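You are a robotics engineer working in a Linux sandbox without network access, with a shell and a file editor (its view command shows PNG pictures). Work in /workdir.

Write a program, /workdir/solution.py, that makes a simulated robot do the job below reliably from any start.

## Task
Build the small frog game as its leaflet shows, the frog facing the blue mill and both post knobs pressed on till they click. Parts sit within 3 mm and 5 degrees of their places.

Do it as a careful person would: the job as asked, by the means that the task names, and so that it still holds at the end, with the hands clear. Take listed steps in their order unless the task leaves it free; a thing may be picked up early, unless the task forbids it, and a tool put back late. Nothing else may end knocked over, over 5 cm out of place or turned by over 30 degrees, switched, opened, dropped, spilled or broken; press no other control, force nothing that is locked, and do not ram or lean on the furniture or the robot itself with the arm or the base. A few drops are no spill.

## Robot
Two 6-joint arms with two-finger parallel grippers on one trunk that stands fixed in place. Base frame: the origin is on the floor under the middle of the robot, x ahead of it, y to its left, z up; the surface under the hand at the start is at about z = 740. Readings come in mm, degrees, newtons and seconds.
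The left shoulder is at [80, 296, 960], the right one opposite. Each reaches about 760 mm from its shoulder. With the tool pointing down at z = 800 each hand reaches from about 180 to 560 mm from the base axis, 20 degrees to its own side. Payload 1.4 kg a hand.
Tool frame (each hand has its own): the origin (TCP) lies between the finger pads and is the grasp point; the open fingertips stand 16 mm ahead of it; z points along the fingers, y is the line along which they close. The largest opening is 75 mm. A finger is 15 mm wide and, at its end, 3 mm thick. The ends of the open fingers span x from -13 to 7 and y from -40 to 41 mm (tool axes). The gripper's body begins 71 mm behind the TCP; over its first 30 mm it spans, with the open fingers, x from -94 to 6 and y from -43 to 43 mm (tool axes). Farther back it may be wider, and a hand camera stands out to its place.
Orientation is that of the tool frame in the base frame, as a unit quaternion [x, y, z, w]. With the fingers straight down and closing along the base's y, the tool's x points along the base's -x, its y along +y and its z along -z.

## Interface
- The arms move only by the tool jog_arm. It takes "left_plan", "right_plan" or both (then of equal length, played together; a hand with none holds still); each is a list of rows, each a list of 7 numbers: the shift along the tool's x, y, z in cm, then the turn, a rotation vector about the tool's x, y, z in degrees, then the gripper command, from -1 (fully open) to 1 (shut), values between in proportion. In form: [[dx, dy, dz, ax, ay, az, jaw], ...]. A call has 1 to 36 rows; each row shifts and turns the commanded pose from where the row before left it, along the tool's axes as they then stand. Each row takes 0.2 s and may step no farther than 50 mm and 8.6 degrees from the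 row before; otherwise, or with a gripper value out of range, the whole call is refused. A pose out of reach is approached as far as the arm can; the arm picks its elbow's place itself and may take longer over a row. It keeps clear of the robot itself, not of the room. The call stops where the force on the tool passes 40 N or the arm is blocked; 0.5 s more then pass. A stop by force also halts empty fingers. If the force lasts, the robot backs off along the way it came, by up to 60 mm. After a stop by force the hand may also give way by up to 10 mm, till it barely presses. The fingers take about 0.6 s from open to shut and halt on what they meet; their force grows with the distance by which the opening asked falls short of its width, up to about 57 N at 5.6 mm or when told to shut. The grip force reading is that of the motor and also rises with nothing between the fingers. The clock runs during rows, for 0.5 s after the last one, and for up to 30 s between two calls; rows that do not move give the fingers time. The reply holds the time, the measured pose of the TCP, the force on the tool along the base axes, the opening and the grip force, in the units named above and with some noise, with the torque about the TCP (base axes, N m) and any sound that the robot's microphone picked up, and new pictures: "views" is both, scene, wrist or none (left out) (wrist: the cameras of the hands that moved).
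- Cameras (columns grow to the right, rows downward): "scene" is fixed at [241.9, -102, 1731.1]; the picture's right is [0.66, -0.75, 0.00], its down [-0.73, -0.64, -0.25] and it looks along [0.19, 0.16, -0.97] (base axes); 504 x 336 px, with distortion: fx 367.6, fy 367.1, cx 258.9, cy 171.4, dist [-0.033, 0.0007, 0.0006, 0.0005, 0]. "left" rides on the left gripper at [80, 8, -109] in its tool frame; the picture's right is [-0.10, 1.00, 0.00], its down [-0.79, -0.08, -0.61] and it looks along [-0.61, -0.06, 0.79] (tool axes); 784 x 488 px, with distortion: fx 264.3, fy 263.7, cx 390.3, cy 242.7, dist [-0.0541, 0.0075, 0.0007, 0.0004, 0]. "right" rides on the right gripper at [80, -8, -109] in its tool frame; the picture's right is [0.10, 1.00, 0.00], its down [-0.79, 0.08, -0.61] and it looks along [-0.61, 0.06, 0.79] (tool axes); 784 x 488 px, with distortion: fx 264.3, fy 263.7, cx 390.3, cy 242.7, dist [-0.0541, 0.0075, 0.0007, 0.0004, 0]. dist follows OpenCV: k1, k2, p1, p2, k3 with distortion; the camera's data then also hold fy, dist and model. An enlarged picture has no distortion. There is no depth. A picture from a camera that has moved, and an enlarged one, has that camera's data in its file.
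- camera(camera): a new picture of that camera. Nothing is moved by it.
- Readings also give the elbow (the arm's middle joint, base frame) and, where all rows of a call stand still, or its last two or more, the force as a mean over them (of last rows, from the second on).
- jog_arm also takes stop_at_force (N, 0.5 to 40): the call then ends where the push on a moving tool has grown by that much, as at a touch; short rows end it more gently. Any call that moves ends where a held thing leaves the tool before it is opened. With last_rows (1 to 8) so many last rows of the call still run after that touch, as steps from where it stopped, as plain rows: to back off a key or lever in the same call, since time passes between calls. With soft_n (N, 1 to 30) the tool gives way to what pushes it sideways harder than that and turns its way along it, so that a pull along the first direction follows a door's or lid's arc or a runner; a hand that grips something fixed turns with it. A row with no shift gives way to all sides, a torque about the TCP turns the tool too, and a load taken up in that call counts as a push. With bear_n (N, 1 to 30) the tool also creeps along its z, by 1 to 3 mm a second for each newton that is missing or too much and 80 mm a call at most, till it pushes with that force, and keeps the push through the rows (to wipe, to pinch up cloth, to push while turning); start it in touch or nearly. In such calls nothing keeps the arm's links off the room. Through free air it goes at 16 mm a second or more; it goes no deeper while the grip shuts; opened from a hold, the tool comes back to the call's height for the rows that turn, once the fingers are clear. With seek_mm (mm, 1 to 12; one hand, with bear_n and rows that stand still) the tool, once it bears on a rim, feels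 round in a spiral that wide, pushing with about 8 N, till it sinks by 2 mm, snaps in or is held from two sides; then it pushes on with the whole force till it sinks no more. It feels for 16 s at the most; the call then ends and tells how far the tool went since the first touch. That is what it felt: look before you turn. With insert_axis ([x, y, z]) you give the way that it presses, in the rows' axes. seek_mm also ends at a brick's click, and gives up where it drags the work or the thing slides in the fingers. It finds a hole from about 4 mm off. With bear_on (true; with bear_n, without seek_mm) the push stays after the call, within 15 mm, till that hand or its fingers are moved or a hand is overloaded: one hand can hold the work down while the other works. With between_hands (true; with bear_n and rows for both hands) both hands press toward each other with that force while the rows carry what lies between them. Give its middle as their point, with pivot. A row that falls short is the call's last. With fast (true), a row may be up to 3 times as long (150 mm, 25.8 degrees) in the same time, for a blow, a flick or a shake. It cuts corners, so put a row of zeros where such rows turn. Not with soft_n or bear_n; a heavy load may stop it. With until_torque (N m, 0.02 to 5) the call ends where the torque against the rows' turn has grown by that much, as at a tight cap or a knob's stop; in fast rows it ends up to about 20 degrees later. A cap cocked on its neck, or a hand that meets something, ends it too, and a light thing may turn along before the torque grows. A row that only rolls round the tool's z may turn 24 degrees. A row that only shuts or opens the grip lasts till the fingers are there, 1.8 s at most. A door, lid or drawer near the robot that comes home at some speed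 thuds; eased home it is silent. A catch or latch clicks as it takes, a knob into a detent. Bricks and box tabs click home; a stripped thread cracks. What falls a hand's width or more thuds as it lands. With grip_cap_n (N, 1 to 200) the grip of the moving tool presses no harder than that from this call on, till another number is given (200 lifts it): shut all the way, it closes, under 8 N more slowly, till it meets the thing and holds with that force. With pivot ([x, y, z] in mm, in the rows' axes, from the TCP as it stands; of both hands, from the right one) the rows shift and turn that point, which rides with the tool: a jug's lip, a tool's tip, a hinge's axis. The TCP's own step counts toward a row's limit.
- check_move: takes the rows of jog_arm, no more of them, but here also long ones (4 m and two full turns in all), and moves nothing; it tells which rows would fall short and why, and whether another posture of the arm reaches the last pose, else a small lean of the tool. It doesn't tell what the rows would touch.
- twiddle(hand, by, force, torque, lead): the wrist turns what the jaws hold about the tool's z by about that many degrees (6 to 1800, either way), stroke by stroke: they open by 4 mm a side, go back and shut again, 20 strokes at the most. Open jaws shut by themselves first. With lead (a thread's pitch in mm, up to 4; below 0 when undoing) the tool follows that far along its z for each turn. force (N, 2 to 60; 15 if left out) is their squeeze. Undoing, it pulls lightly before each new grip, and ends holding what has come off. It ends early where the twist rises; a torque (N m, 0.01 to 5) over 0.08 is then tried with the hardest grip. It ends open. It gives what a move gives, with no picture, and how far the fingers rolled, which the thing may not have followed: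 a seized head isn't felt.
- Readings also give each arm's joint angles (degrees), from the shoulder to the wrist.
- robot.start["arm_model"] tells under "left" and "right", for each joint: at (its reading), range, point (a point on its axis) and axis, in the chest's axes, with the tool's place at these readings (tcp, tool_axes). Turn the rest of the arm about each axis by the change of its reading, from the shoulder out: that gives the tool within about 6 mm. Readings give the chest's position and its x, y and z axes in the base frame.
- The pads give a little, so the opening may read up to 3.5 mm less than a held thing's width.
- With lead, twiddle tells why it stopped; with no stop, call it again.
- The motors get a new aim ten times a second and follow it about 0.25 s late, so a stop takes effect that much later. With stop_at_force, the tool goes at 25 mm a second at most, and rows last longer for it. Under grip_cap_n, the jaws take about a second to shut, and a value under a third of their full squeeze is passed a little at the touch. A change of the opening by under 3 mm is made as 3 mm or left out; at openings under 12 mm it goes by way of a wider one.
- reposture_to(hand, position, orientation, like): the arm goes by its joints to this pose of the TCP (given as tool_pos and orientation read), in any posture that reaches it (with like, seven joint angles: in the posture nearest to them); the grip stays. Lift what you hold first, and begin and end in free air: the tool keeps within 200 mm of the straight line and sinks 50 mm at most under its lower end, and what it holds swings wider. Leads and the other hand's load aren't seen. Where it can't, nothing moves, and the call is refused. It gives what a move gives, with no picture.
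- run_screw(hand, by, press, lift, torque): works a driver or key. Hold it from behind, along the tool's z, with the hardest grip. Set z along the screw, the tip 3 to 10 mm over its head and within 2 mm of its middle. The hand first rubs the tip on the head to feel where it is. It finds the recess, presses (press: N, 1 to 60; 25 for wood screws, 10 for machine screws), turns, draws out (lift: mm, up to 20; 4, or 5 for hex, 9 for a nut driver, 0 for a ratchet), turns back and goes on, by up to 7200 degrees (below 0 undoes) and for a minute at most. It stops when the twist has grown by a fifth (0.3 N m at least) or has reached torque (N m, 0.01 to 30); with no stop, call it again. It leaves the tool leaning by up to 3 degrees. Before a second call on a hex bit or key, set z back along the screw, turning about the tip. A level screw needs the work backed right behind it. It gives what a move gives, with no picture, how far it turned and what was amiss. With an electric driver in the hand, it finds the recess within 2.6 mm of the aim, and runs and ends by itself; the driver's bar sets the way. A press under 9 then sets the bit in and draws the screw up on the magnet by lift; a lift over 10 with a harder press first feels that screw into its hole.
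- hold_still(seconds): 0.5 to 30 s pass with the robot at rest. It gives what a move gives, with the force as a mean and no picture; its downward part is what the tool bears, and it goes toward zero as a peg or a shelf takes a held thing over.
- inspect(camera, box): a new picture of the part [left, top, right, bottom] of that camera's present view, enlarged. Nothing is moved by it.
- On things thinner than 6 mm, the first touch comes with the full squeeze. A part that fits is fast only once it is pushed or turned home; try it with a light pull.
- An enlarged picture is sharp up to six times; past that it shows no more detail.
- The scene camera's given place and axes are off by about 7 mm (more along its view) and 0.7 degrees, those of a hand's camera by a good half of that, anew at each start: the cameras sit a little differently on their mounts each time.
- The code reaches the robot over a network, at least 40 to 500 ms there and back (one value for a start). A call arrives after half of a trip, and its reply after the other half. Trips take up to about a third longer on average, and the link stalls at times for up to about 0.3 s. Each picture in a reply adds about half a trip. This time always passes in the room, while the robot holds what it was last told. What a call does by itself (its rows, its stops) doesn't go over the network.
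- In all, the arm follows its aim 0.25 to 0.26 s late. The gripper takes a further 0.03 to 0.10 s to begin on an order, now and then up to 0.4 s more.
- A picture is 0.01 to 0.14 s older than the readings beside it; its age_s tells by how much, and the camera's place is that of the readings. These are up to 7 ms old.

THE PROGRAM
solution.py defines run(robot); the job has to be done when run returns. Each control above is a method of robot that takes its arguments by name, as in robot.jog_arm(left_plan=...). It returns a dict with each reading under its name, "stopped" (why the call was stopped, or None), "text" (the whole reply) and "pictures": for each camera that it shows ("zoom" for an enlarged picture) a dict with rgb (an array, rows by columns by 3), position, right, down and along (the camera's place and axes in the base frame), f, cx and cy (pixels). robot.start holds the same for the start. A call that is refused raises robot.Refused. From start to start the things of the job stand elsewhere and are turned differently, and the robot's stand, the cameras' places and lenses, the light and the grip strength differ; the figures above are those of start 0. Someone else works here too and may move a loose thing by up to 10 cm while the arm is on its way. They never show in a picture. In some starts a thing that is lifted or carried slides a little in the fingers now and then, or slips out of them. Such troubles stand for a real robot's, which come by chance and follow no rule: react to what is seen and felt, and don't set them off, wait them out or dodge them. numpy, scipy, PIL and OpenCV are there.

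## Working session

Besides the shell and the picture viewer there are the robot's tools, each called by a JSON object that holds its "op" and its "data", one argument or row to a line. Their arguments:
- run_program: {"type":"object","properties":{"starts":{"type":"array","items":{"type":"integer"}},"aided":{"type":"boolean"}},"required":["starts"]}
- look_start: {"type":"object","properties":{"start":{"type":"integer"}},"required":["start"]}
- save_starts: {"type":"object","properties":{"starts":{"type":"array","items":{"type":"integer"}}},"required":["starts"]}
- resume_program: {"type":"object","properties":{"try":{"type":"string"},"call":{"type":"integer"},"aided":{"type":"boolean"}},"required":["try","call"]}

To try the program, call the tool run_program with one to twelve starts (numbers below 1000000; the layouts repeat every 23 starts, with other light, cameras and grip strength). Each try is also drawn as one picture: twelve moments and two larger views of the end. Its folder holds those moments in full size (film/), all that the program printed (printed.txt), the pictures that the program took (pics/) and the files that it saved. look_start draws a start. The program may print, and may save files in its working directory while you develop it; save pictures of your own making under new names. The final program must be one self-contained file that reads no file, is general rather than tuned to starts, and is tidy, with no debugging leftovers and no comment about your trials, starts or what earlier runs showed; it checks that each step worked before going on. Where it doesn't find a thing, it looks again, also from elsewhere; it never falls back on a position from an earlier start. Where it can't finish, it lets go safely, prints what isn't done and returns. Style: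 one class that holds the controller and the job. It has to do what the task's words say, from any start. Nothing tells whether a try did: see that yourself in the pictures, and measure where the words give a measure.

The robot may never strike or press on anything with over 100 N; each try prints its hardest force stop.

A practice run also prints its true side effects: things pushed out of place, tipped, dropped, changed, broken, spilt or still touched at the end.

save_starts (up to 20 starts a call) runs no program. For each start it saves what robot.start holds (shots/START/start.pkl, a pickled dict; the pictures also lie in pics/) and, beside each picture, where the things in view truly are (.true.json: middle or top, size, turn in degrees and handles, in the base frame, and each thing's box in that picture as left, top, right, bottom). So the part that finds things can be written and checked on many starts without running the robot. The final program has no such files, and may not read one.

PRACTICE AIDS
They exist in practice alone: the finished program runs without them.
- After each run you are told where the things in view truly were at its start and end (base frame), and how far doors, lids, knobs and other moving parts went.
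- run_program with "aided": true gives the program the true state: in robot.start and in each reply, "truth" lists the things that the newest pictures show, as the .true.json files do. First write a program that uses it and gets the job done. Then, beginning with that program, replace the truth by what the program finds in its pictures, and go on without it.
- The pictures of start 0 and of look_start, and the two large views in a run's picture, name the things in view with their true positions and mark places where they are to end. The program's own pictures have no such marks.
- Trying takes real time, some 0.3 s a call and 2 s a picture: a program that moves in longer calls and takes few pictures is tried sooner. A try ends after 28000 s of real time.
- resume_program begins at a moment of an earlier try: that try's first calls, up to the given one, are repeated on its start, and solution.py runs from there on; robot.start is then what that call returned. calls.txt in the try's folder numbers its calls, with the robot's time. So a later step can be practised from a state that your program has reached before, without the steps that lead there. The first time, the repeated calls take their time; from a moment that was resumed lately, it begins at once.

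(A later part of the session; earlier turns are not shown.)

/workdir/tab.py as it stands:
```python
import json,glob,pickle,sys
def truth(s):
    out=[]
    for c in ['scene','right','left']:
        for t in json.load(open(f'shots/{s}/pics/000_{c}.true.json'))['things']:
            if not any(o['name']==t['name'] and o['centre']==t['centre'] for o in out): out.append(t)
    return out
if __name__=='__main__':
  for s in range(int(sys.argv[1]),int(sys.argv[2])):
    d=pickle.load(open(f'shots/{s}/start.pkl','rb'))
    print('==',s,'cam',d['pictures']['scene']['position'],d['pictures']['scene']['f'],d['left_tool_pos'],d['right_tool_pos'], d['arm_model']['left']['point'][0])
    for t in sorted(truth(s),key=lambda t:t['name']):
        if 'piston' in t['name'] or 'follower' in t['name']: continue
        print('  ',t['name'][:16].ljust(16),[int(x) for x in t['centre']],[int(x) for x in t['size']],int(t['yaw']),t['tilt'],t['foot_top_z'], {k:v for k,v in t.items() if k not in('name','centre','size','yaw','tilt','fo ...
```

```bash
cd /workdir && ls runs | tail -14; for d in runs/036*; do echo $d; ls $d | head -5 | tr '\n' ' '; echo; done; dmesg 2>/dev/null | tail -5; cat runs/036_start1/notes.txt | cut -c1-170
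```

```text
035_start5
035_start9
036_start0
036_start1
036_start10
036_start13
036_start18
036_start2
036_start21
036_start4
036_start5
036_start6
036_start7
036_start9
runs/036_start0
notes.txt pics printed.txt solution.py 
runs/036_start1
calls.txt film film.png log.pkl notes.txt 
runs/036_start10
notes.txt pics printed.txt solution.py 
runs/036_start13
notes.txt pics printed.txt solution.py 
runs/036_start18
notes.txt pics printed.txt solution.py 
runs/036_start2
notes.txt pics printed.txt solution.py 
runs/036_start21
notes.txt pics printed.txt solution.py 
runs/036_start4
notes.txt pics printed.txt solution.py 
runs/036_start5
notes.txt pics printed.txt solution.py 
runs/036_start6
notes.txt pics printed.txt solution.py 
runs/036_start7
calls.txt film film.png log.pkl notes.txt 
runs/036_start9
calls.txt film film.png log.pkl notes.txt 
survey 20 18 24 [] 322.6
spot sun 1.07 [ 371. -360.  767.]
spot bridge 0.92 [ 648. -312.  760.]
spot knob 0.9 [598.  28. 752.]
spot bridge 0.81 [ 432. -340.  760.]
spot mill 0.76 [ 511. -356.  752.]
spot frog 0.62 [310. -15. 778.]
spot knob 0.11 [649. 133. 755.]
spot knob 0.67 [509. 251. 751.]
spot knob 0.03 [668. -22. 798.]
stock base(457 -84 818 y-90 t0) side board(460 69 784 y9 t0) side board(454 106 784 y9 t0) back board(448 144 794 y-171 t0) board holder(454 106 754 y9 t0) rail(317 -46 7
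== call 77 t=459 cpu=232 PICK frog right w38 d4 sq1 c0.0 tilt 0 from (315 -14 752 y-76 t0) to 0
confirm frog 0.49 586 [ 0.1  0.4 -0.2 -0.1 -0.4  0.2]
confirm frog 0.47 1155 [-0.3  0.1 -0.3  0.  -0.1 -0. ]
gripped frog 38.5 37.4 0.3
  slid? 0.41 0.39 [ 0.1  0.2 -0.3  0.2  0.1  0.1]
  in hand 0.41 548 [-0.4  0.7  0.6 -0.6  0.3 -0.5]
  -- put, call 89
  slid? 0.42 0.43 [-0.8 -0.6 -0.7  0.4 -0.6  0.6]
  in hand 0.42 540 [-0.3 -0.3 -0.9  0.5 -0.6  0.6]
  slid? 0.44 0.43 [-0.2  0.   0.3  0.1 -0.1  0. ]
  in hand 0.44 537 [ 0.1  0.  -0.2  0.1 -0.1  0.1]
hover frog [-1.3 -1.6 17.6 -0.3  0.3  0. ] 2.11
entered [ 1.1  0.6  8.5 -0.  -0.4  0.1] [0.8, 0.0, 0.7]
  push 3.5 [ 0.7  0.3 -0.9 -0.1 -0.   0.5] [-1.4, 0.3, -0.3] False
lowered [ 0.8  1.5 -0.8 -0.1 -0.3  0.2] [8.4, 3.9, -0.4]
sits frog True 0.39 642 [-0.1  0.4 -1.   0.3  1.   0.5]
== call 105 t=527 cpu=249 PICK mill right w25 d4 sq1 c0.8 tilt 0 from (511 -356 740 y38 t0) to 0
confirm mill 0.76 421 [-1.   1.  -0.9  0.3 -0.   0.1]
confirm mill 0.75 847 [ 0.1 -0.  -0.6  0.  -0.1 -0. ]
gripped mill 25.4 24.3 1.2
  in hand 0.64 387 [-0.8  0.  -0.3 -0.1  0.3 -0.2]
  -- put, call 117
  in hand 0.71 387 [-0.3 -0.1 -0.3  0.1 -0.   0.4]
  in hand 0.76 387 [-0.1  0.   0.3 -0.1  0.2 -0. ]
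hover mill [ 1.8 -0.9 16.9 -0.1  0.1  0.2] 2.1
entered [-0.1 -0.1  1.8 -0.  -0.4 -0.1] [0.6, 1.1, 3.1]
lowered [-0.2 -0.1  1.4 -0.1 -0.5 -0.1] [-1.8, -1.3, 2.4]
  push 3.0 [ 0.  -0.1 -1.6 -0.  -0.2 -0. ] [-1.8, -1.5, 2.6] False
sits mill True 0.67 479 [-0.3 -0.5 -1.2  0.4 75.  -0.1]
== call 135 t=586 cpu=265 PICK bridge right w12 d4 sq1 c0.0 tilt 0 from (432 -340 740 y13 t0) to 0
confirm bridge 0.76 452 [ 0.5  0.1 -0.5  0.3 -0.8 -0.2]
confirm bridge 0.76 857 [ 0.1 -0.3 -0.6  0.1 -0.1  0.1]
gripped bridge 12.0 11.2 0.6
  in hand 0.61 277 [-0.9  0.2 -0.7  1.1 -0.5 -0.4]
  -- put, call 146
  in hand 0.67 272 [ 0.   0.3  1.3 -1.4 -0.   0.5]
  in hand 0.66 265 [-0.4  0.1 -0.7  0.  -1.3 -0.4]
hover bridge [-2.4  1.4 18.7  0.8  0.5  0.5] 2.96
entered [-0.1  0.5  1.4 -0.   0.2 -0. ] [1.8, 0.5, 3.3]
lowered [-0.4  0.5  0.6 -0.4  0.   0.1] [0.6, 0.0, 4.7]
sits bridge True 0.79 423 [-0.3  0.2 -0.2 -0.5  0.3 -0.3]
== call 160 t=637 cpu=280 PICK bridge right w46 d4 sq1 c6.6 tilt 32 from (649 -312 740 y-55 t1) to (580 -296 740 y-104 t0)
confirm bridge 0.71 481 [-1.5  2.6 -0.9  0.4 -0.1  0.3]
confirm bridge 0.54 1003 [ 0.4 -1.5 -0.3  0.1 -0.   0. ]
gripped bridge 46.0 45.2 1.3
  in hand 0.63 491 [ 0.6  1.1 -0.9 -0.1 -2.3 -0.2]
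  -- put, call 175
  slid? 0.47 0.8 [-0.4  0.7  4.3 -0.5 -3.8  0.2]
  in hand 0.8 489 [ 0.8  0.5  3.7 -0.5 -3.8  0.2]
down 0.5 0.3 [-1.5, -0.4, 1.3]
down -2.0 0.0 [-0.4, -1.6, 5.0]
confirm bridge 0.06 509 [ 0.2 -0.9 -0.  -0.  -0.1 -0.1]
Setback: the bridge is not where it was
   (call 186)
  -- search, call 186
spot bridge 0.73 [ 463. -376.  746.]
== call 198 t=731 cpu=317 PICK bridge right w46 d12 sq1 c9.9 tilt 42 from (469 -357 746 y-19 t90) to (532 -352 740 y33 t0)
confirm bridge 0.69 559 [-2.4 -1.1 -0.5 -0.1  0.5 -0.1]
confirm bridge 0.68 1109 [ 0.5  0.7  0.1  0.2 -0.1  0. ]
gripped bridge 46.0 45.0 1.2
  in hand 0.69 547 [-1.   0.5 -0.9 -0.2 -0.2  0.4]
  -- put, call 210
  slid? 0.42 0.51 [-1.3  0.2  1.7 -0.4 -6.3 -0.3]
  in hand 0.42 548 [ 0.1  0.2  0.2 -0.1  0.2 -0. ]
down 0.5 0.4 [-0.8, 0.2, 2.3]
down -2.0 -0.1 [-2.0, 0.3, 3.4]
confirm bridge 0.54 554 [ 0.5 -0.2  1.3 -0.3  0.4  1.1]
== call 222 t=804 cpu=340 PICK bridge right w12 d4 sq1 c0.2 tilt 8 from (458 -348 740 y148 t0) to 1
confirm bridge 0.77 410 [ 0.4  0.3 -1.2  0.2  0.  -1.1]
confirm bridge 0.8 816 [-0.  -0.4 -0.7  0.1 -0.  -0. ]
gripped bridge 12.0 11.2 1.1
  in hand 0.81 280 [-0.3 -0.1 -0.7 -0.7  0.2  0.7]
  -- put, call 233
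  in hand 0.6 285 [ 1.5  0.1  0.6  0.3 -2.2 -0.8]
  in hand 0.58 283 [-1.5 -0.1  0.9  0.4  1.5  0.6]
hover bridge [-2.5  2.8 19.3 -1.3 -0.3 -0.2] 4.04
  in hand 0.61 271 [-0.   0.   0.1  0.1  0.  -0. ]
hover bridge [-0.5 -1.6 14.1 -0.3 -0.1  0.2] 1.74
entered [ 0.2 -1.8  3.6 -0.4  0.1  0.1] [0.0, -0.2, -0.4]
lowered [ 0.2 -1.3  2.  -0.3  0.  -0.5] [0.5, 0.9, 4.6]
  push 3.0 [-0.2 -1.4  1.4 -0.4 -0.8 -0.4] [-1.9, -1.7, 5.0] False
  push 3.0 [-0.3 -1.1  1.5 -0.6 -0.3 -0.1] [-0.1, -0.3, 6.4] False
  push 3.0 [-0.5 -1.2  0.6 -0.5 -0.4 -0. ] [-0.8, -1.3, 7.9] False
sits bridge True 0.88 396 [-0.  -0.  -0.1 -0.1  0.1  0.1]
== call 257 t=877 cpu=361 PICK side board left w8 d4 sq1 c0.2 tilt 16 from (460 69 749 y9 t0) to 1
confirm side board 0.69 240 [ 1.2  0.3  1.5 -0.2 -0.6 -0.1]
confirm side board 0.78 365 [-0.1  1.4 -0.8  0.1  0.7  0.1]
gripped side board 8.0 7.0 1.3
  in hand 0.72 229 [ 0.6  0.5  0.5  0.2 -0.8  0.1]
  -- put, call 271
  in hand 0.74 229 [-0.2 -0.5 -0.1  0.   0.5  0.1]
watch 0.49 [ 370.8 -179.5 1085.2]
  in hand 0.53 386 [-0.1  0.1 -1.  -0.2  0.4 -0. ]
hover side board [-15.8   2.5  31.    0.4   1.    0. ] 16.04
  in hand 0.59 389 [ 0.1 -0.   0.5 -0.1 -0.5 -0. ]
hover side board [ 1.   0.5 34.8 -0.1 -0.4 -0.2] 1.22
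entered [ 1.   0.5 21.9 -0.1 -0.1  0.2] [2.2, -2.4, 0.5]
lowered [ 1.7  0.1  0.6 -0.1 -0.1  0.4] [0.2, 0.7, 1.1]
sits side board True 0.63 372 [-0.4  0.1  1.3  0.2  0.8  0.3]
== call 290 t=956 cpu=388 PICK side board right w8 d9 sq1 c2.9 tilt 32 from (454 106 749 y9 t0) to 0
confirm side board 0.83 115 [-8.3 -0.4 -5.2 -0.6  2.3 -0.1]
confirm side board 0.64 249 [1.8 0.  0.3 0.  0.1 0.1]
gripped side board 8.0 7.0 2.4
  in hand 0.68 167 [-0.2  3.3 -0.6  0.  -0.8  0. ]
  -- put, call 303
  in hand 0.78 187 [ 0.3  0.4  1.2 -3.2 -2.2  0.8]
watch 0.45 [ 413.    15.1 1106.6]
  in hand 0.86 318 [-6.2 -1.2 -2.7  3.2 -1.7 -0.5]
hover side board [-13.9  -4.3  39.3  -3.5  -0.4  -1. ] 15.08
  in hand 0.75 327 [-0.4 -0.1  0.1  0.1  0.3  0. ]
hover side board [ 0.2  0.4 35.4 -0.3  0.1 -0.3] 0.77
entered [ 0.  -0.5 22.6 -0.3  0.1  0.1] [-0.2, -0.3, -0.1]
lowered [ 1.4 -0.4  0.6 -0.2 -0.   0.1] [-0.4, 0.8, 2.5]
sits side board True 0.79 368 [ 0.3 -0.1  0.4 -0.6 -0.1  0.1]
== call 322 t=1036 cpu=412 PICK back board right w8 d4 sq1 c3.0 tilt 48 from (448 144 750 y-171 t0) to 0
confirm back board 0.77 175 [-0.4 -1.4  0.7  0.2 -0.6 -0.2]
confirm back board 0.75 381 [-0.6 -0.1 -1.  -0.2  0.4  0.1]
gripped back board 8.0 7.2 2.0
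  in hand 0.81 234 [ 0.8  0.8 -0.3  0.2  0.2  0.1]
  -- put, call 335
  in hand 0.62 238 [ 2.2  0.3  1.2 -0.5  2.   0.1]
watch 0.5 [ 365.    43.6 1101.2]
  in hand 0.75 498 [ 0.5  0.1  3.3  0.3 -1.3  0. ]
hover back board [-4.8 -0.2 90.1  0.8  0.5 -0.3] 5.32
  in hand 0.75 492 [ 2.1 -0.1 -0.1 -0.1  0.3  0.1]
hover back board [-2.9 -4.6 88.4 -1.1  0.8  0.2] 5.65
  in hand 0.74 498 [ 0.2 -0.1 -0.4 -0.1  0.   0.1]
hover back board [-5.6  0.2 88.8  0.3  1.5 -0. ] 5.65
entered [-1.3  1.1 80.8  0.1  0.4 -0. ] [5.8, 1.0, -0.1]
lowered [-0.5  0.4  0.5 -0.  -0.  -0.3] [0.0, -0.1, 0.1]
sits back board True 0.68 225 [ 0.9  0.8  0.8  0.2 -0.8  0. ]
== call 364 t=1131 cpu=431 PICK rail right w24 d12 sq1 c2.3 tilt 16 from (317 -46 740 y97 t0) to 0
confirm rail 0.98 265 [-0.9 -0.7 -0.4 -0.4  0.2 -0.1]
confirm rail 0.97 513 [-0.5  0.  -0.2  0.1 -0.1  0. ]
gripped rail 24.0 23.4 1.7
  in hand 0.95 178 [-0.4 -0.   0.  -0.1  0.1 -0.2]
  -- put, call 377
  in hand 0.9 180 [ 0.  -0.3  0.3 -0.1  0.3  0.2]
  in hand 0.83 181 [ 0.   0.  -0.   0.  -0.1 -0. ]
hover rail [-0.8 -2.2 28.4 -0.5  0.3 -0.2] 2.48
entered [-1.6  0.3 21.   0.4 -0.  -0.3] [8.0, 1.9, 4.2]
  push 3.5 [-0.   1.7 21.4  0.6 -0.9 -0. ] [-1.4, -0.6, 0.7] False
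  push 3.5 [ 0.6  2.6 21.1  0.5 -0.6  0.2] [-1.6, -0.9, 0.0] False
  push 3.5 [ 1.2  2.3 20.2  0.6 -1.   0.1] [1.3, 0.3, 1.7] False
  in hand 0.82 181 [-0.   0.  -0.   0.1 -0.1  0.1]
hover rail [-1.  -2.2 32.1 -0.  -0.  -0.2] 2.67
entered [-0.2  1.3 19.8  0.6 -0.3  0. ] [5.3, 0.9, 2.3]
  push 3.5 [ 1.2  2.  21.   0.7 -0.8 -0. ] [0.3, 0.0, 0.0] False
  push 3.5 [ 0.4  0.6 18.2  0.3 -0.5 -0.1] [2.6, -0.3, 0.1] False
  push 3.5 [ 0.2 -0.3 14.  -0.  -0.3 -0.1] [2.9, 0.4, 0.4] False
lowered [ 0.4  0.2 -0.1 -0.1 -0.1 -0.2] [-0.1, -0.9, 1.3]
sits rail True 0.86 256 [ 0.1  0.3 -0.3  0.  -0.4 -0.1]
== call 405 t=1228 cpu=454 PICK knob left w23 d9 sq1 c1.9 tilt 32 from (509 251 740 y-179 t0) to 1
confirm knob 0.58 415 [ 1.7 -1.5 -0.6 -0.7 -0.2  0.3]
confirm knob 0.55 869 [-0.3 -0.7 -0.3 -0.3  0.1 -0.3]
gripped knob 23.0 21.1 1.0
  slid? 0.44 0.43 [-0.1  1.7 -1.4 -0.5  0.6 -0. ]
  in hand 0.44 396 [-0.5  1.5 -0.8 -0.6  0.6 -0.1]
  -- put, call 418
  slid? 0.4 0.41 [ 0.8  0.1 -1.1 -0.2  0.4  0.3]
  in hand 0.4 402 [ 0.4  0.1 -0.6  0.3 -0.1 -0.2]
  slid? 0.45 0.44 [-0.1 -0.   0.3 -0.3 -0.2  0.3]
  in hand 0.45 396 [-0.3 -0.2  0.7 -0.4 -0.4  0.3]
hover knob [ 0.4 -1.7 13.   0.  -0.8 -0.5] 1.8
entered [ 0.2 -1.1  1.4 -0.2  0.  -0.2] [4.1, -3.2, 1.1]
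lowered [ 1.1 -0.8  0.3 -0.3 -0.2  0. ] [4.6, -4.3, 3.2]
  push 0.0 [ 1.1 -0.6  0.2 -0.6 -0.8  0. ] [4.0, -2.9, 3.5] False
  push 0.0 [ 0.9 -0.5  0.1 -0.6 -0.8  0. ] [-2.6, 1.3, 1.5] False
  push 0.0 [ 0.9 -0.6 -0.1 -0.6 -0.8  0. ] [-1.7, -1.0, 2.7] False
  push 0.0 [ 0.8 -0.5 -0.6 -0.6 -0.8  0. ] [-4.2, 0.8, 2.5] False
  push 0.0 [ 0.8 -0.4 -1.1 -0.6 -0.8 -0. ] [-2.2, 0.5, 6.0] False
  push 0.0 [ 1.3  0.2 -0.6 -0.4 -0.9  0.1] [-3.8, 2.1, 5.2] False
  push 0.0 [ 1.3  0.3 -1.  -0.5 -0.9  0.2] [-5.5, 2.7, 6.6] False
  push 0.0 [ 1.1  0.7 -1.9 -0.3 -0.9  0.3] [-6.8, 3.6, 6.3] True
sits knob True 0.32 392 [ 0.4 -0.2 -0.4 -0.3 -0.4 -0.2]
== call 441 t=1303 cpu=479 PICK knob left w29 d12 sq0 c8.8 tilt 40 from (599 28 740 y-173 t0) to (308 112 740 y177 t0)
confirm knob 0.74 297 [-0.2  1.1 -1.  -0.2 -0.3 -0.6]
confirm knob 0.72 591 [-0.5 -0.7 -0.6 -0.1 -0.  -1.3]
gripped knob 29.0 20.7 2.9
  slid? 0.41 0.41 [-0.6  1.7  0.  -0.1 -0.5 -0.2]
  in hand 0.41 220 [-0.5  1.6  0.1 -0.2 -0.6  0.2]
  -- put, call 454
  in hand 0.52 216 [-0.1 -0.2  0.2  0.   1.2 -0.5]
down 0.5 1.0 [-1.4, -0.4, 2.3]
down -2.0 -3.3 [-3.3, -0.2, 2.1]
down -4.5 -3.5 [-1.4, 0.6, 1.7]
down -7.0 -3.3 [-1.8, 1.4, 3.2]
confirm knob 0.76 297 [-1.7 -0.2  0.3  0.  -0.6 -1. ]
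== call 469 t=1376 cpu=494 PICK knob right w23 d9 sq1 c0.3 tilt 8 from (299 112 740 y76 t0) to 0
confirm knob 0.84 328 [-2.  -0.6 -1.2  0.3 -0.4  0.5]
confirm knob 0.83 721 [-0.2  0.1 -0.8 -0.   0.1  0.7]
gripped knob 23.0 21.3 0.8
  slid? 0.49 0.5 [-1.1  1.   1.1  0.   1.3  0.1]
  in hand 0.49 389 [-1.   0.9  0.7 -0.1  0.8  0.1]
  -- put, call 481
  slid? 0.5 0.55 [ 0.2 -0.4 -1.7  0.7 -1.9  0.2]
  in hand 0.5 370 [ 0.4 -0.3 -1.3  0.5 -1.4  0.1]
  in hand 0.54 360 [-0.1 -0.   0.1  0.1  0.2  0. ]
hover knob [ 3.8 -1.5 24.5  0.4 -1.   0.1] 4.16
  slid? 0.49 0.45 [-0.2  0.   0.4  0.   0.6  0. ]
  in hand 0.49 363 [ 0.  -0.  -0.  -0.1  0.1 -0. ]
hover knob [-0.9 -0.1 15.1 -0.   0.4  0.1] 0.88
entered [ 0.1 -0.8  3.6 -0.2  0.1 -0.3] [4.1, -1.5, 3.2]
lowered [ 0.3 -1.   3.5 -0.2 -0.5 -0.3] [4.6, -1.4, 4.9]
  push 3.0 [-0.2 -0.5 -1.1 -0.1 -0.6  0.3] [-1.4, -1.4, 1.1] False
  push 0.0 [ 0.3 -0.4 -1.5 -0.1 -0.6  0.3] [0.5, -1.7, 3.0] False
  push 0.0 [ 0.3 -0.2 -1.7  0.  -0.6  0.2] [-0.1, -1.4, 4.4] False
  push 0.0 [-0.1  0.2 -2.7  0.2 -0.6  0.1] [-1.5, -1.3, 5.3] False
  push 0.0 [ 0.2  0.8 -3.2  0.5 -0.7  0. ] [1.8, -1.4, 9.9] False
  push 0.0 [ 0.1  1.3 -3.4  0.8 -0.6  0.1] [-2.7, -2.5, 6.7] False
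  push 0.0 [ 0.4  1.3 -3.5  0.8 -0.6  0.1] [-1.1, -1.3, 8.6] False
  push 0.0 [ 0.4  1.  -4.5  0.8 -0.7  0.1] [-0.8, -2.2, 11.8] False
  push 0.0 [ 0.3  0.8 -5.4  0.8 -0.7 -0.1] [-6.3, -3.0, 11.2] False
  push 0.0 [ 0.3  0.7 -5.2  0.8 -0.6 -0.1] [-4.2, -3.0, 10.9] False
  push 0.0 [ 0.4  0.7 -5.5  0.8 -0.5 -0.1] [-7.1, -2.6, 12.2] False
  push 0.0 [ 0.6  0.8 -5.9  0.9 -0.4 -0.1] [-4.6, -3.2, 15.9] False
  push 0.0 [ 1.   0.4 -6.6  0.9 -0.8 -0.1] [-0.8, -3.6, 18.5] False
  push 0.0 [ 1.   0.5 -6.5  0.9 -0.7 -0.1] [-2.6, -3.4, 19.0] False
  push 0.0 [ 1.   0.1 -7.6  0.8 -0.9 -0.1] [-5.5, -4.4, 18.4] False
  push 0.0 [ 1.1  0.4 -7.7  0.9 -0.7 -0.1] [-6.2, -4.5, 20.2] False
  push 0.0 [ 1.1  0.7 -8.1  0.9 -0.6 -0. ] [-6.7, -3.9, 21.3] False
  push 0.0 [ 1.3  0.7 -8.7  0.9 -0.6 -0. ] [-7.2, -4.2, 22.9] False
  push 0.0 [  1.3   0.4 -10.    0.8  -0.6  -0. ] [-4.4, -4.8, 25.2] True
sits knob True 0.72 334 [-0.  -0.2 -0.6  0.  -0.5 -0.4]
== call 519 t=1456 cpu=509 PICK sun right w10 d4 sq1 c0.3 tilt 24 from (371 -360 740 y44 t0) to 0
confirm sun 0.98 241 [-1.4  0.1  1.   0.3  0.3  0.3]
confirm sun 0.76 521 [ 0.3  0.  -0.4 -0.1 -0.1  0.1]
gripped sun 10.2 9.1 1.7
  in hand 0.63 151 [-0.8  1.6 -0.7  0.5 -0.1 -0.1]
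  -- put, call 530
  in hand 0.6 155 [-0.  -0.3  1.4 -0.2 -0.4  0.5]
  in hand 0.64 159 [ 0.6 -0.  -0.8 -0.1  1.1 -0.1]
hover sun [-8.4 -0.1 16.3  1.1  1.8 -0.1] 8.37
  in hand 0.63 159 [-0.   0.  -0.  -0.  -0.2 -0.1]
hover sun [-0.  -0.4 18.  -0.2 -0.3  0. ] 0.36
entered [ 0.1 -0.9  1.8 -0.  -0.2 -0.2] [-2.8, -0.6, 0.2]
lowered [-0.6  0.5  1.2  0.6  0.1 -0.2] [-2.9, -2.3, 3.0]
  push 3.0 [-1.1  1.5  0.5  1.4  0.1 -0.3] [-1.4, -1.9, 3.3] False
sits sun True 0.7 318 [-0.1  0.1  0.5  0.3 -0.  -0.1]
sits sun True 0.73 584 [ 0.5  0.6 -0.4  0.   0.4 -0.4]
sits knob True 0.62 581 [ 0.2 -0.2 -0.7 -0.3 -0.4  0.1]
sits bridge True 0.64 649 [-0.3 -0.1 -0.9 -0.7  0.4 -0.3]
sits mill True 0.7 821 [-0.2 -1.2 -1.6  0.5 75.2  0.1]
sits frog True 0.48 1198 [-0.3  0.2 -1.9  0.4  0.4  0.3]
sits knob True 0.64 655 [-0.1 -0.4 -0.4  0.1 -0.1 -0.3]
sits bridge True 0.74 571 [ 0.  -0.6 -0.9 -0.3  0.3  0.1]
The game is built.
end call 572 t=1555 cpu=530
wall 3082 07:06
```

View /workdir/runs/036_start1/film.png

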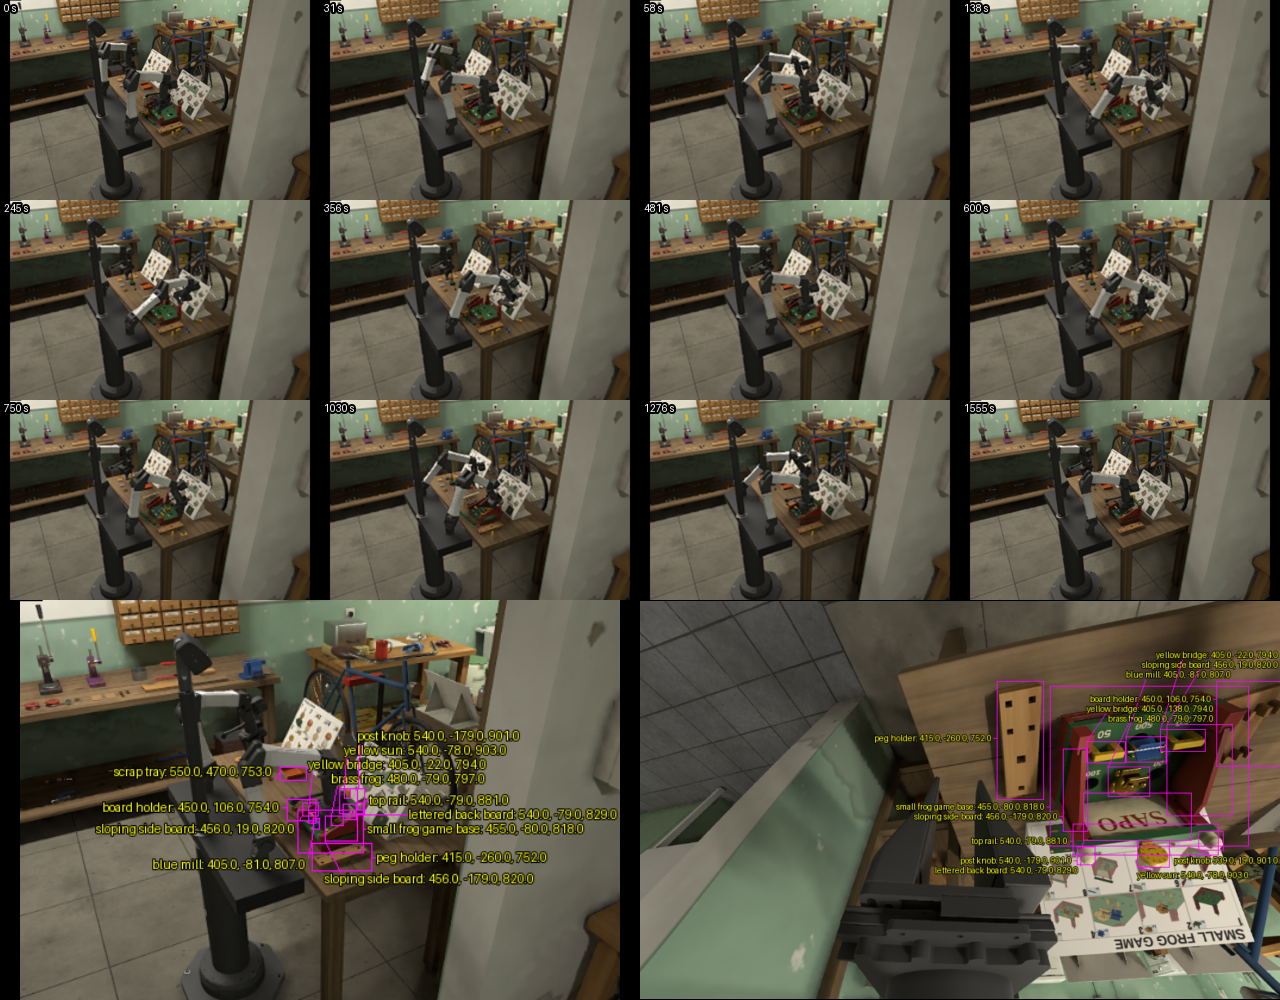

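View /workdir/runs/036_start7/film.png

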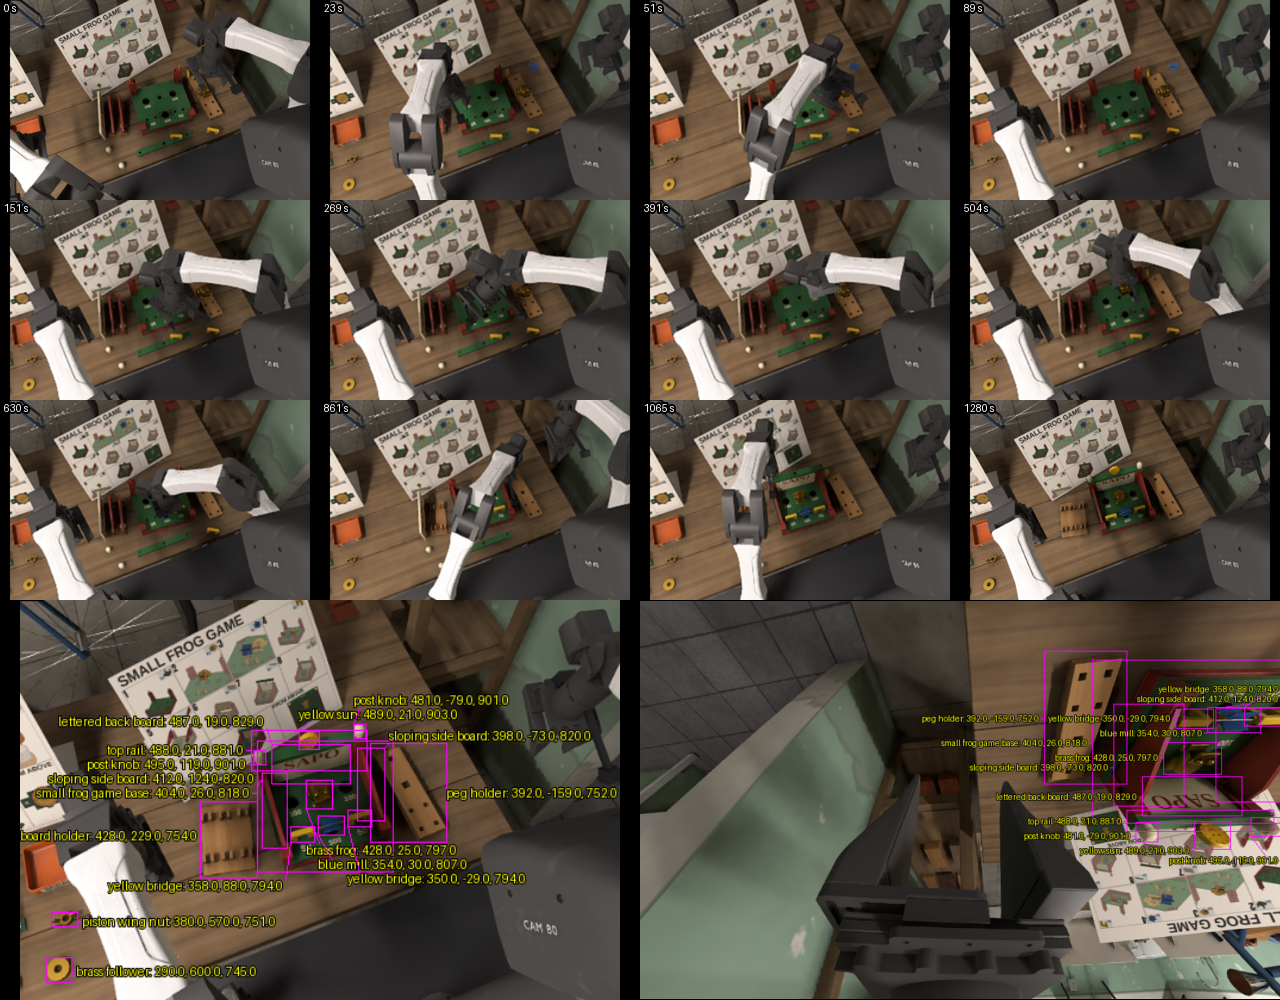

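```bash
cd /workdir && for s in 0 2 4 5 6 10 13 18 21; do d=runs/036_start$s; echo "== $d $(ls $d/pics | wc -l) pics; last $(ls -l --time-style=full-iso $d/pics | tail -1 | awk '{print $7,$9}') ; $(stat -c %y $d/printed.txt)"; cat $d/printed.txt | tail -3 | cut -c1-200; tail -2 $d/notes.txt | cut -c1-150; done; cat /sys/fs/cgroup/memory.max /sys/fs/cgroup/memory.events 2>/dev/null; nproc
```

```text
== runs/036_start0 32 pics; last 00:00:00.000000000 037_left.png ; 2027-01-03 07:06:49.515220843 +0000
== runs/036_start2 72 pics; last 00:00:00.000000000 083_zoom.png ; 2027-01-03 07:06:34.741530836 +0000
survey 20 19 105 [] 299.6
== runs/036_start4 36 pics; last 00:00:00.000000000 047_right.png ; 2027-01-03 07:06:17.291488800 +0000
== runs/036_start5 32 pics; last 00:00:00.000000000 038_left.png ; 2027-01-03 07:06:52.255220720 +0000
== runs/036_start6 54 pics; last 00:00:00.000000000 070_right.png ; 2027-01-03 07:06:32.046775510 +0000
survey 20 19 21 [] 317.7
== runs/036_start10 74 pics; last 00:00:00.000000000 086_zoom.png ; 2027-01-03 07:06:32.987221585 +0000
survey 20 18 26 [] 282.9
== runs/036_start13 32 pics; last 00:00:00.000000000 039_left.png ; 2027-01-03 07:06:49.075220862 +0000
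== runs/036_start18 32 pics; last 00:00:00.000000000 038_left.png ; 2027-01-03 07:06:17.290500365 +0000
== runs/036_start21 54 pics; last 00:00:00.000000000 073_right.png ; 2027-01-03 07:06:15.988854091 +0000
survey 20 18 134 [3] 379.6
2
```

```bash
cd /workdir && cat dev/lib.py | head -60; cat dev/t21.py; grep -n "\.like\|\.rgb\|\.free" src/*.py | cut -c1-170
```

```text
import sys,glob,pickle,json,time,os
os.chdir('/workdir'); sys.path.insert(0,'/workdir')
for f in sorted(glob.glob('src/*.py')):
    if not os.path.basename(f)[0]>'g': exec(compile(open(f).read(),f,'exec'))
if glob.glob('src/h*.py'): exec(compile('\n\n'.join(open(f).read() for f in sorted(glob.glob('src/[g-z]*.py'))),'robot','exec'))
np.set_printoptions(precision=2, suppress=True, linewidth=190)
def overlay(view,items,hand=[]):
    im=np.clip(view.rgb,0,255).astype(np.uint8).copy()
    for m,at in items:
        l=visible_outline(view,m,at,[(a,b) for a,b in items if b is not at]+hand,1500); u=project(view,l.points)
        for (x,y),k in zip(u,l.kind): cv2.circle(im,(int(x*16),int(y*16)),8,[(0,255,255),(255,255,255),(255,128,255)][k],-1,cv2.LINE_AA,4)
    return im
def tiles(ims,cols,size,name='pics/b.png'):
    ims=[cv2.resize(np.uint8(np.clip(i,0,255)),size,interpolation=cv2.INTER_AREA) for i in ims]
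    while len(ims)%cols: ims.append(ims[0]*0)
    cv2.imwrite(name,np.vstack([np.hstack(ims[k:k+cols]) for k in range(0,len(ims),cols)])[...,::-1])
def load_survey(path):
    D=pickle.load(open(path+'/survey.pkl','rb')); st=pickle.load(open(path+'/log.pkl','rb'))[0]; bal={}
    for h in HANDS: bal[h]=grey_balance(make_view(st['pictures'][h]),pose(st[h+'_tool_pos'],Rotation.from_quat(st[h+'_orientation']).as_matrix()))
    def un(d):
        v=Record(**d); v.rgb=make_view(dict(st['pictures']['left'],rgb=d['rgb']),bal[d['arm']]).rgb; v.like=likeness(v.rgb); v.hand=[(gripper(75),inverse(d['mount']))]; v.free=np.float32(1-sheet(v,*v.hand[0],3)); return v
    D['views']=[un(d) for d in D['views']]; D['zooms']=[(k,un(d)) for k,d in D['zooms']]; D['start']=st; return D
PAL=np.array([(0,255,0),(255,0,0),(255,255,0),(0,0,255),(255,255,255),(110,60,20)])
def unpack(d):
    v=Record(**{'wobble':2.0,**d}); v.other_hand=[(gripper(g_),t_) for g_,t_ in d.get('oh',[])]; v.rgb=make_view(dict(rgb=d['raw'] if d['raw'].ndim==3 else cv2.imdecode(d['raw'],1)[...,::-1],right=X,down=Y,along=Z,f=1,cx=0,cy=0,position=0*Z),d['balance']).rgb; v.like=likeness(v.rgb)
    v.hand=[(gripper(round(d['gap'])),inverse(d['mount']))]; v.free=np.float32(1-sheet(v,*v.hand[0],3)); return v
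def shots(run): return pickle.load(open(glob.glob(f'runs/{run}*')[0]+'/shots.pkl','rb'))
def log(run): return pickle.load(open(glob.glob(f'runs/{run}*')[0]+'/log.pkl','rb'))
def drawn(d,things=None,label=True):
    v=unpack(d); im=overlay(v,[(KIT[k],inverse(v.camera)@p) for k,p in (d['things'] if things is None else things)],v.hand)
    if label: cv2.putText(im,str(d['call']),(8,40),0,1.3,(255,255,255),3)
    return im
def replay(run,upto=99):
    st,L=log(run); S=shots(run); g=FrogGame(Record(start=st)); V=[]
    for d in [d for d in S if d['dist'] is not None][2:upto]:
        v=unpack(d); a=v.arm=g.arms[d['arm']]; a.view=v
        if not any(w.arm is a for w in V): a.mount=d['mount']
        v.camera=g.camera(a,v.joints); V.append(v); yield g,v
def desc(p): return '(%.1f %.1f %.1f y%.1f t%.1f)'%(*p[:3,3],np.degrees(np.arctan2(p[1,0],p[0,0])),np.degrees(np.arccos(np.clip(p[2,2],-1,1))))
def state(run,call=None):
    d=glob.glob(f'runs/{run}*')[0]; f=sorted(glob.glob(d+'/state_*.pkl')); f=f[-1] if call is None else d+'/state_%03d.pkl'%call
    g=FrogGame(Record(start=log(run)[0])); D=pickle.load(open(f,'rb'))
    for h,a in D.pop('arms').items(): vars(g.arms[h]).update(a)
    g.things=[Record(model=KIT[t['kind']],**t) for t in D.pop('things')]; g.base=[t for t in g.things if t.kind=='base'][0]
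    for h,i in D.pop('holds',{}).items(): g.arms[h].held=g.things[i]
    vars(g).update(D); return g
def shot(run,call):
    d=[d for d in shots(run) if d['call']==call][0]; v=unpack(d); v.things=d['things']; return v
def thing_in(v,kind,k=None):
    c=[i for i,(kk,p) in enumerate(v.things) if kk==kind]
    i=c[k] if k is not None else min(c,key=lambda i:norm(project(v,carry(inverse(v.camera)@v.things[i][1],KIT[kind].middle))-v.size/2))
    return v.things[i][1],(v,v.camera,[(m,v.camera@a) for m,a in v.hand]+[(KIT[kk],p) for j,(kk,p) in enumerate(v.things) if j!=i])
def crop(v,kind,at,size=480,draw=True,r=1.0):
    m=KIT[kind]; a=inverse(v.camera)@at; im=overlay(v,[(m,a)] if draw else [],v.hand); u=project(v,carry(a,m.corners)); c=(u.min(0)+u.max(0))/2; h=(u.max(0)-u.min(0)).max()/2*r+12
    s=size/2/h; return cv2.warpAffine(im,np.array([[s,0,size/2-s*c[0]],[0,s,size/2-s*c[1]]]),(size,size),flags=cv2.INTER_CUBIC)

def moves(run,a,b):
    st,L=log(run); prev={}
    for i,(n,k,o,aim) in enumerate(L):
        for h in HANDS:
exec(open('dev/lib.py').read())
from tab import truth
NAMES={'small frog game base':'base','brass frog':'frog','blue mill':'mill','yellow bridge':'bridge','sloping side board':'side board','lettered back board':'back board','top rail':'rail','yellow sun':'sun','post knob':'knob','board holder':'board holder','peg holder':'peg holder'}
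class R:
    def __init__(s,st): s.start=pickle.load(open(f'shots/{st}/start.pkl','rb'))
def world(st):
    g=FrogGame(R(st))
    for t in truth(st):
        k=NAMES.get(t['name'])
        if not k: continue
        m=KIT[k]; ax=turn(t['yaw']*Z)
        if (t['tilt'] or 0)>80: ax=ax@(turn(90*Y) if k=='bridge' and t['centre'][2]>755 else turn((-90 if st%23==16 else 90)*X))
        at=pose(t['centre'],ax)@pose(-m.middle); th=g.add(k,settled(m,at) if t['centre'][2]<785 else at)
        if k=='base': g.base=th; th.pose=levelled(at)
    G=table_grid(4.); feet=np.vstack([carry(t.pose,t.model.corners) for t in g.things]); g.bare=((G[...,:2]>feet[:,:2].min(0))&(G[...,:2]<feet[:,:2].max(0))).all(-1)&(G[...,0]<g.base.pose[0,3]+150)
    return g
def show(g,m):
    T=(m.goal if m.seat is None else g.base.pose@m.goal)@m.grip.pose
    return '%s%s w%d c%.1f t%d/%d%s'%(m.thing.kind[:4],m.arm.name[0].upper(),m.grip.width,m.cost,np.degrees(np.arccos(-0.99999*(m.start@m.grip.pose)[2,2])),np.degrees(np.arccos(-0.99999*T[2,2])),'' if m.seat is not None else ' >(%d,%d,%d)'%(*m.goal[:2,3],np.degrees(np.arccos(np.clip(m.goal[2,2],-1,1)))))
if __name__=='__main__':
  for st in map(int,sys.argv[1:]):
    g=world(st); out=[]; t0=time.time()
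    def fetch(things,aside=False,coming=()):
        ms=[m for m in (g.plan(t,aside,coming) for t in things) if m]
        if not ms: raise Trouble('no plan '+things[0].kind)
        m=min(ms,key=lambda m:m.cost); out.append('aside '*aside+show(g,m)); m.thing.pose,m.thing.seat=(m.goal if m.seat is None else g.base.pose@m.goal),m.seat
    def pull(shift): g.hook_for(shift); out.append('PULL %d'%norm(shift)); g.move_base(pose(shift)@g.base.pose); g.pulled+=norm(shift)
    g.fetch,g.pull_base=fetch,pull
    for _ in range(40):
        if not g.to_do(): break
        try: g.step()
        except Trouble as e:
            if g.setbacks<2: g.setbacks+=1; out.append("Fail "+str(e)); continue
            g.setbacks=0
            out.append('FAIL '+str(e)); kind=g.to_do()[0]; th=g.loose(kind)[0]; th.seat=g.free_seats(kind)[0]; th.pose=g.base.pose@th.model.seats[th.seat]
    print(st,'%.0fs'%(time.time()-t0),len(out),' | '.join(o for o in out if '>' in o or o[0] in 'PF' or float(o.split(' c')[1].split()[0])>3.5),flush=True)
src/d_vision.py:100:    profile = sum(sample(view.rgb, track + k * unit(along)[:, None]) for k in (-1, 0, 1)) / 3
src/f_find.py:8:    mask = np.zeros(view.rgb.shape[:2], np.uint8)
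src/f_find.py:20:    grey = np.median(view.rgb[cv2.erode(mask, np.ones((25, 25), np.uint8)) > 0] + 2, 0)
src/f_find.py:21:    return grey[1] / grey * np.clip(95 / np.median(view.rgb[:200, :, 1]), 0.7, 2.2)
src/f_find.py:26:    mask = view.free.copy()
src/f_find.py:51:    values = np.ascontiguousarray(view.like[..., colour])
src/f_find.py:52:    light = view.rgb[..., 1] + 5
src/f_find.py:112:    near, far = (cv2.circle(np.zeros(view.rgb.shape[:2], np.uint8), middle, int(r * scale), 1, -1) for r in (radius / 4, radius))
src/f_find.py:202:    gains = (view.like[inner[..., 1], inner[..., 0], colours] - view.like[outer[..., 1], outer[..., 0], colours]).sum(1)
src/f_find.py:234:    wood, seen = votes(views, [ramp(view.like[..., WOOD], 0, 0.3) for view in views], [uncovered(view, covers) for view in views], grid)
src/g_robot.py:256:        view.like = likeness(view.rgb)
src/g_robot.py:257:        view.free = np.float32(1 - sheet(view, *view.hand[0], 3))
src/g_robot.py:383:        free = sample(cv2.erode(arm.view.free, np.ones((25, 25), np.uint8)), pixels) * within(arm.view, pixels, 35) * (inside[..., 2] > 80)
src/h_map.py:82:        for k in self.free_seats(thing.kind):
src/i_plan.py:72:        model, arms, seats = thing.model, list(self.arms.values()), self.free_seats(thing.kind)
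```

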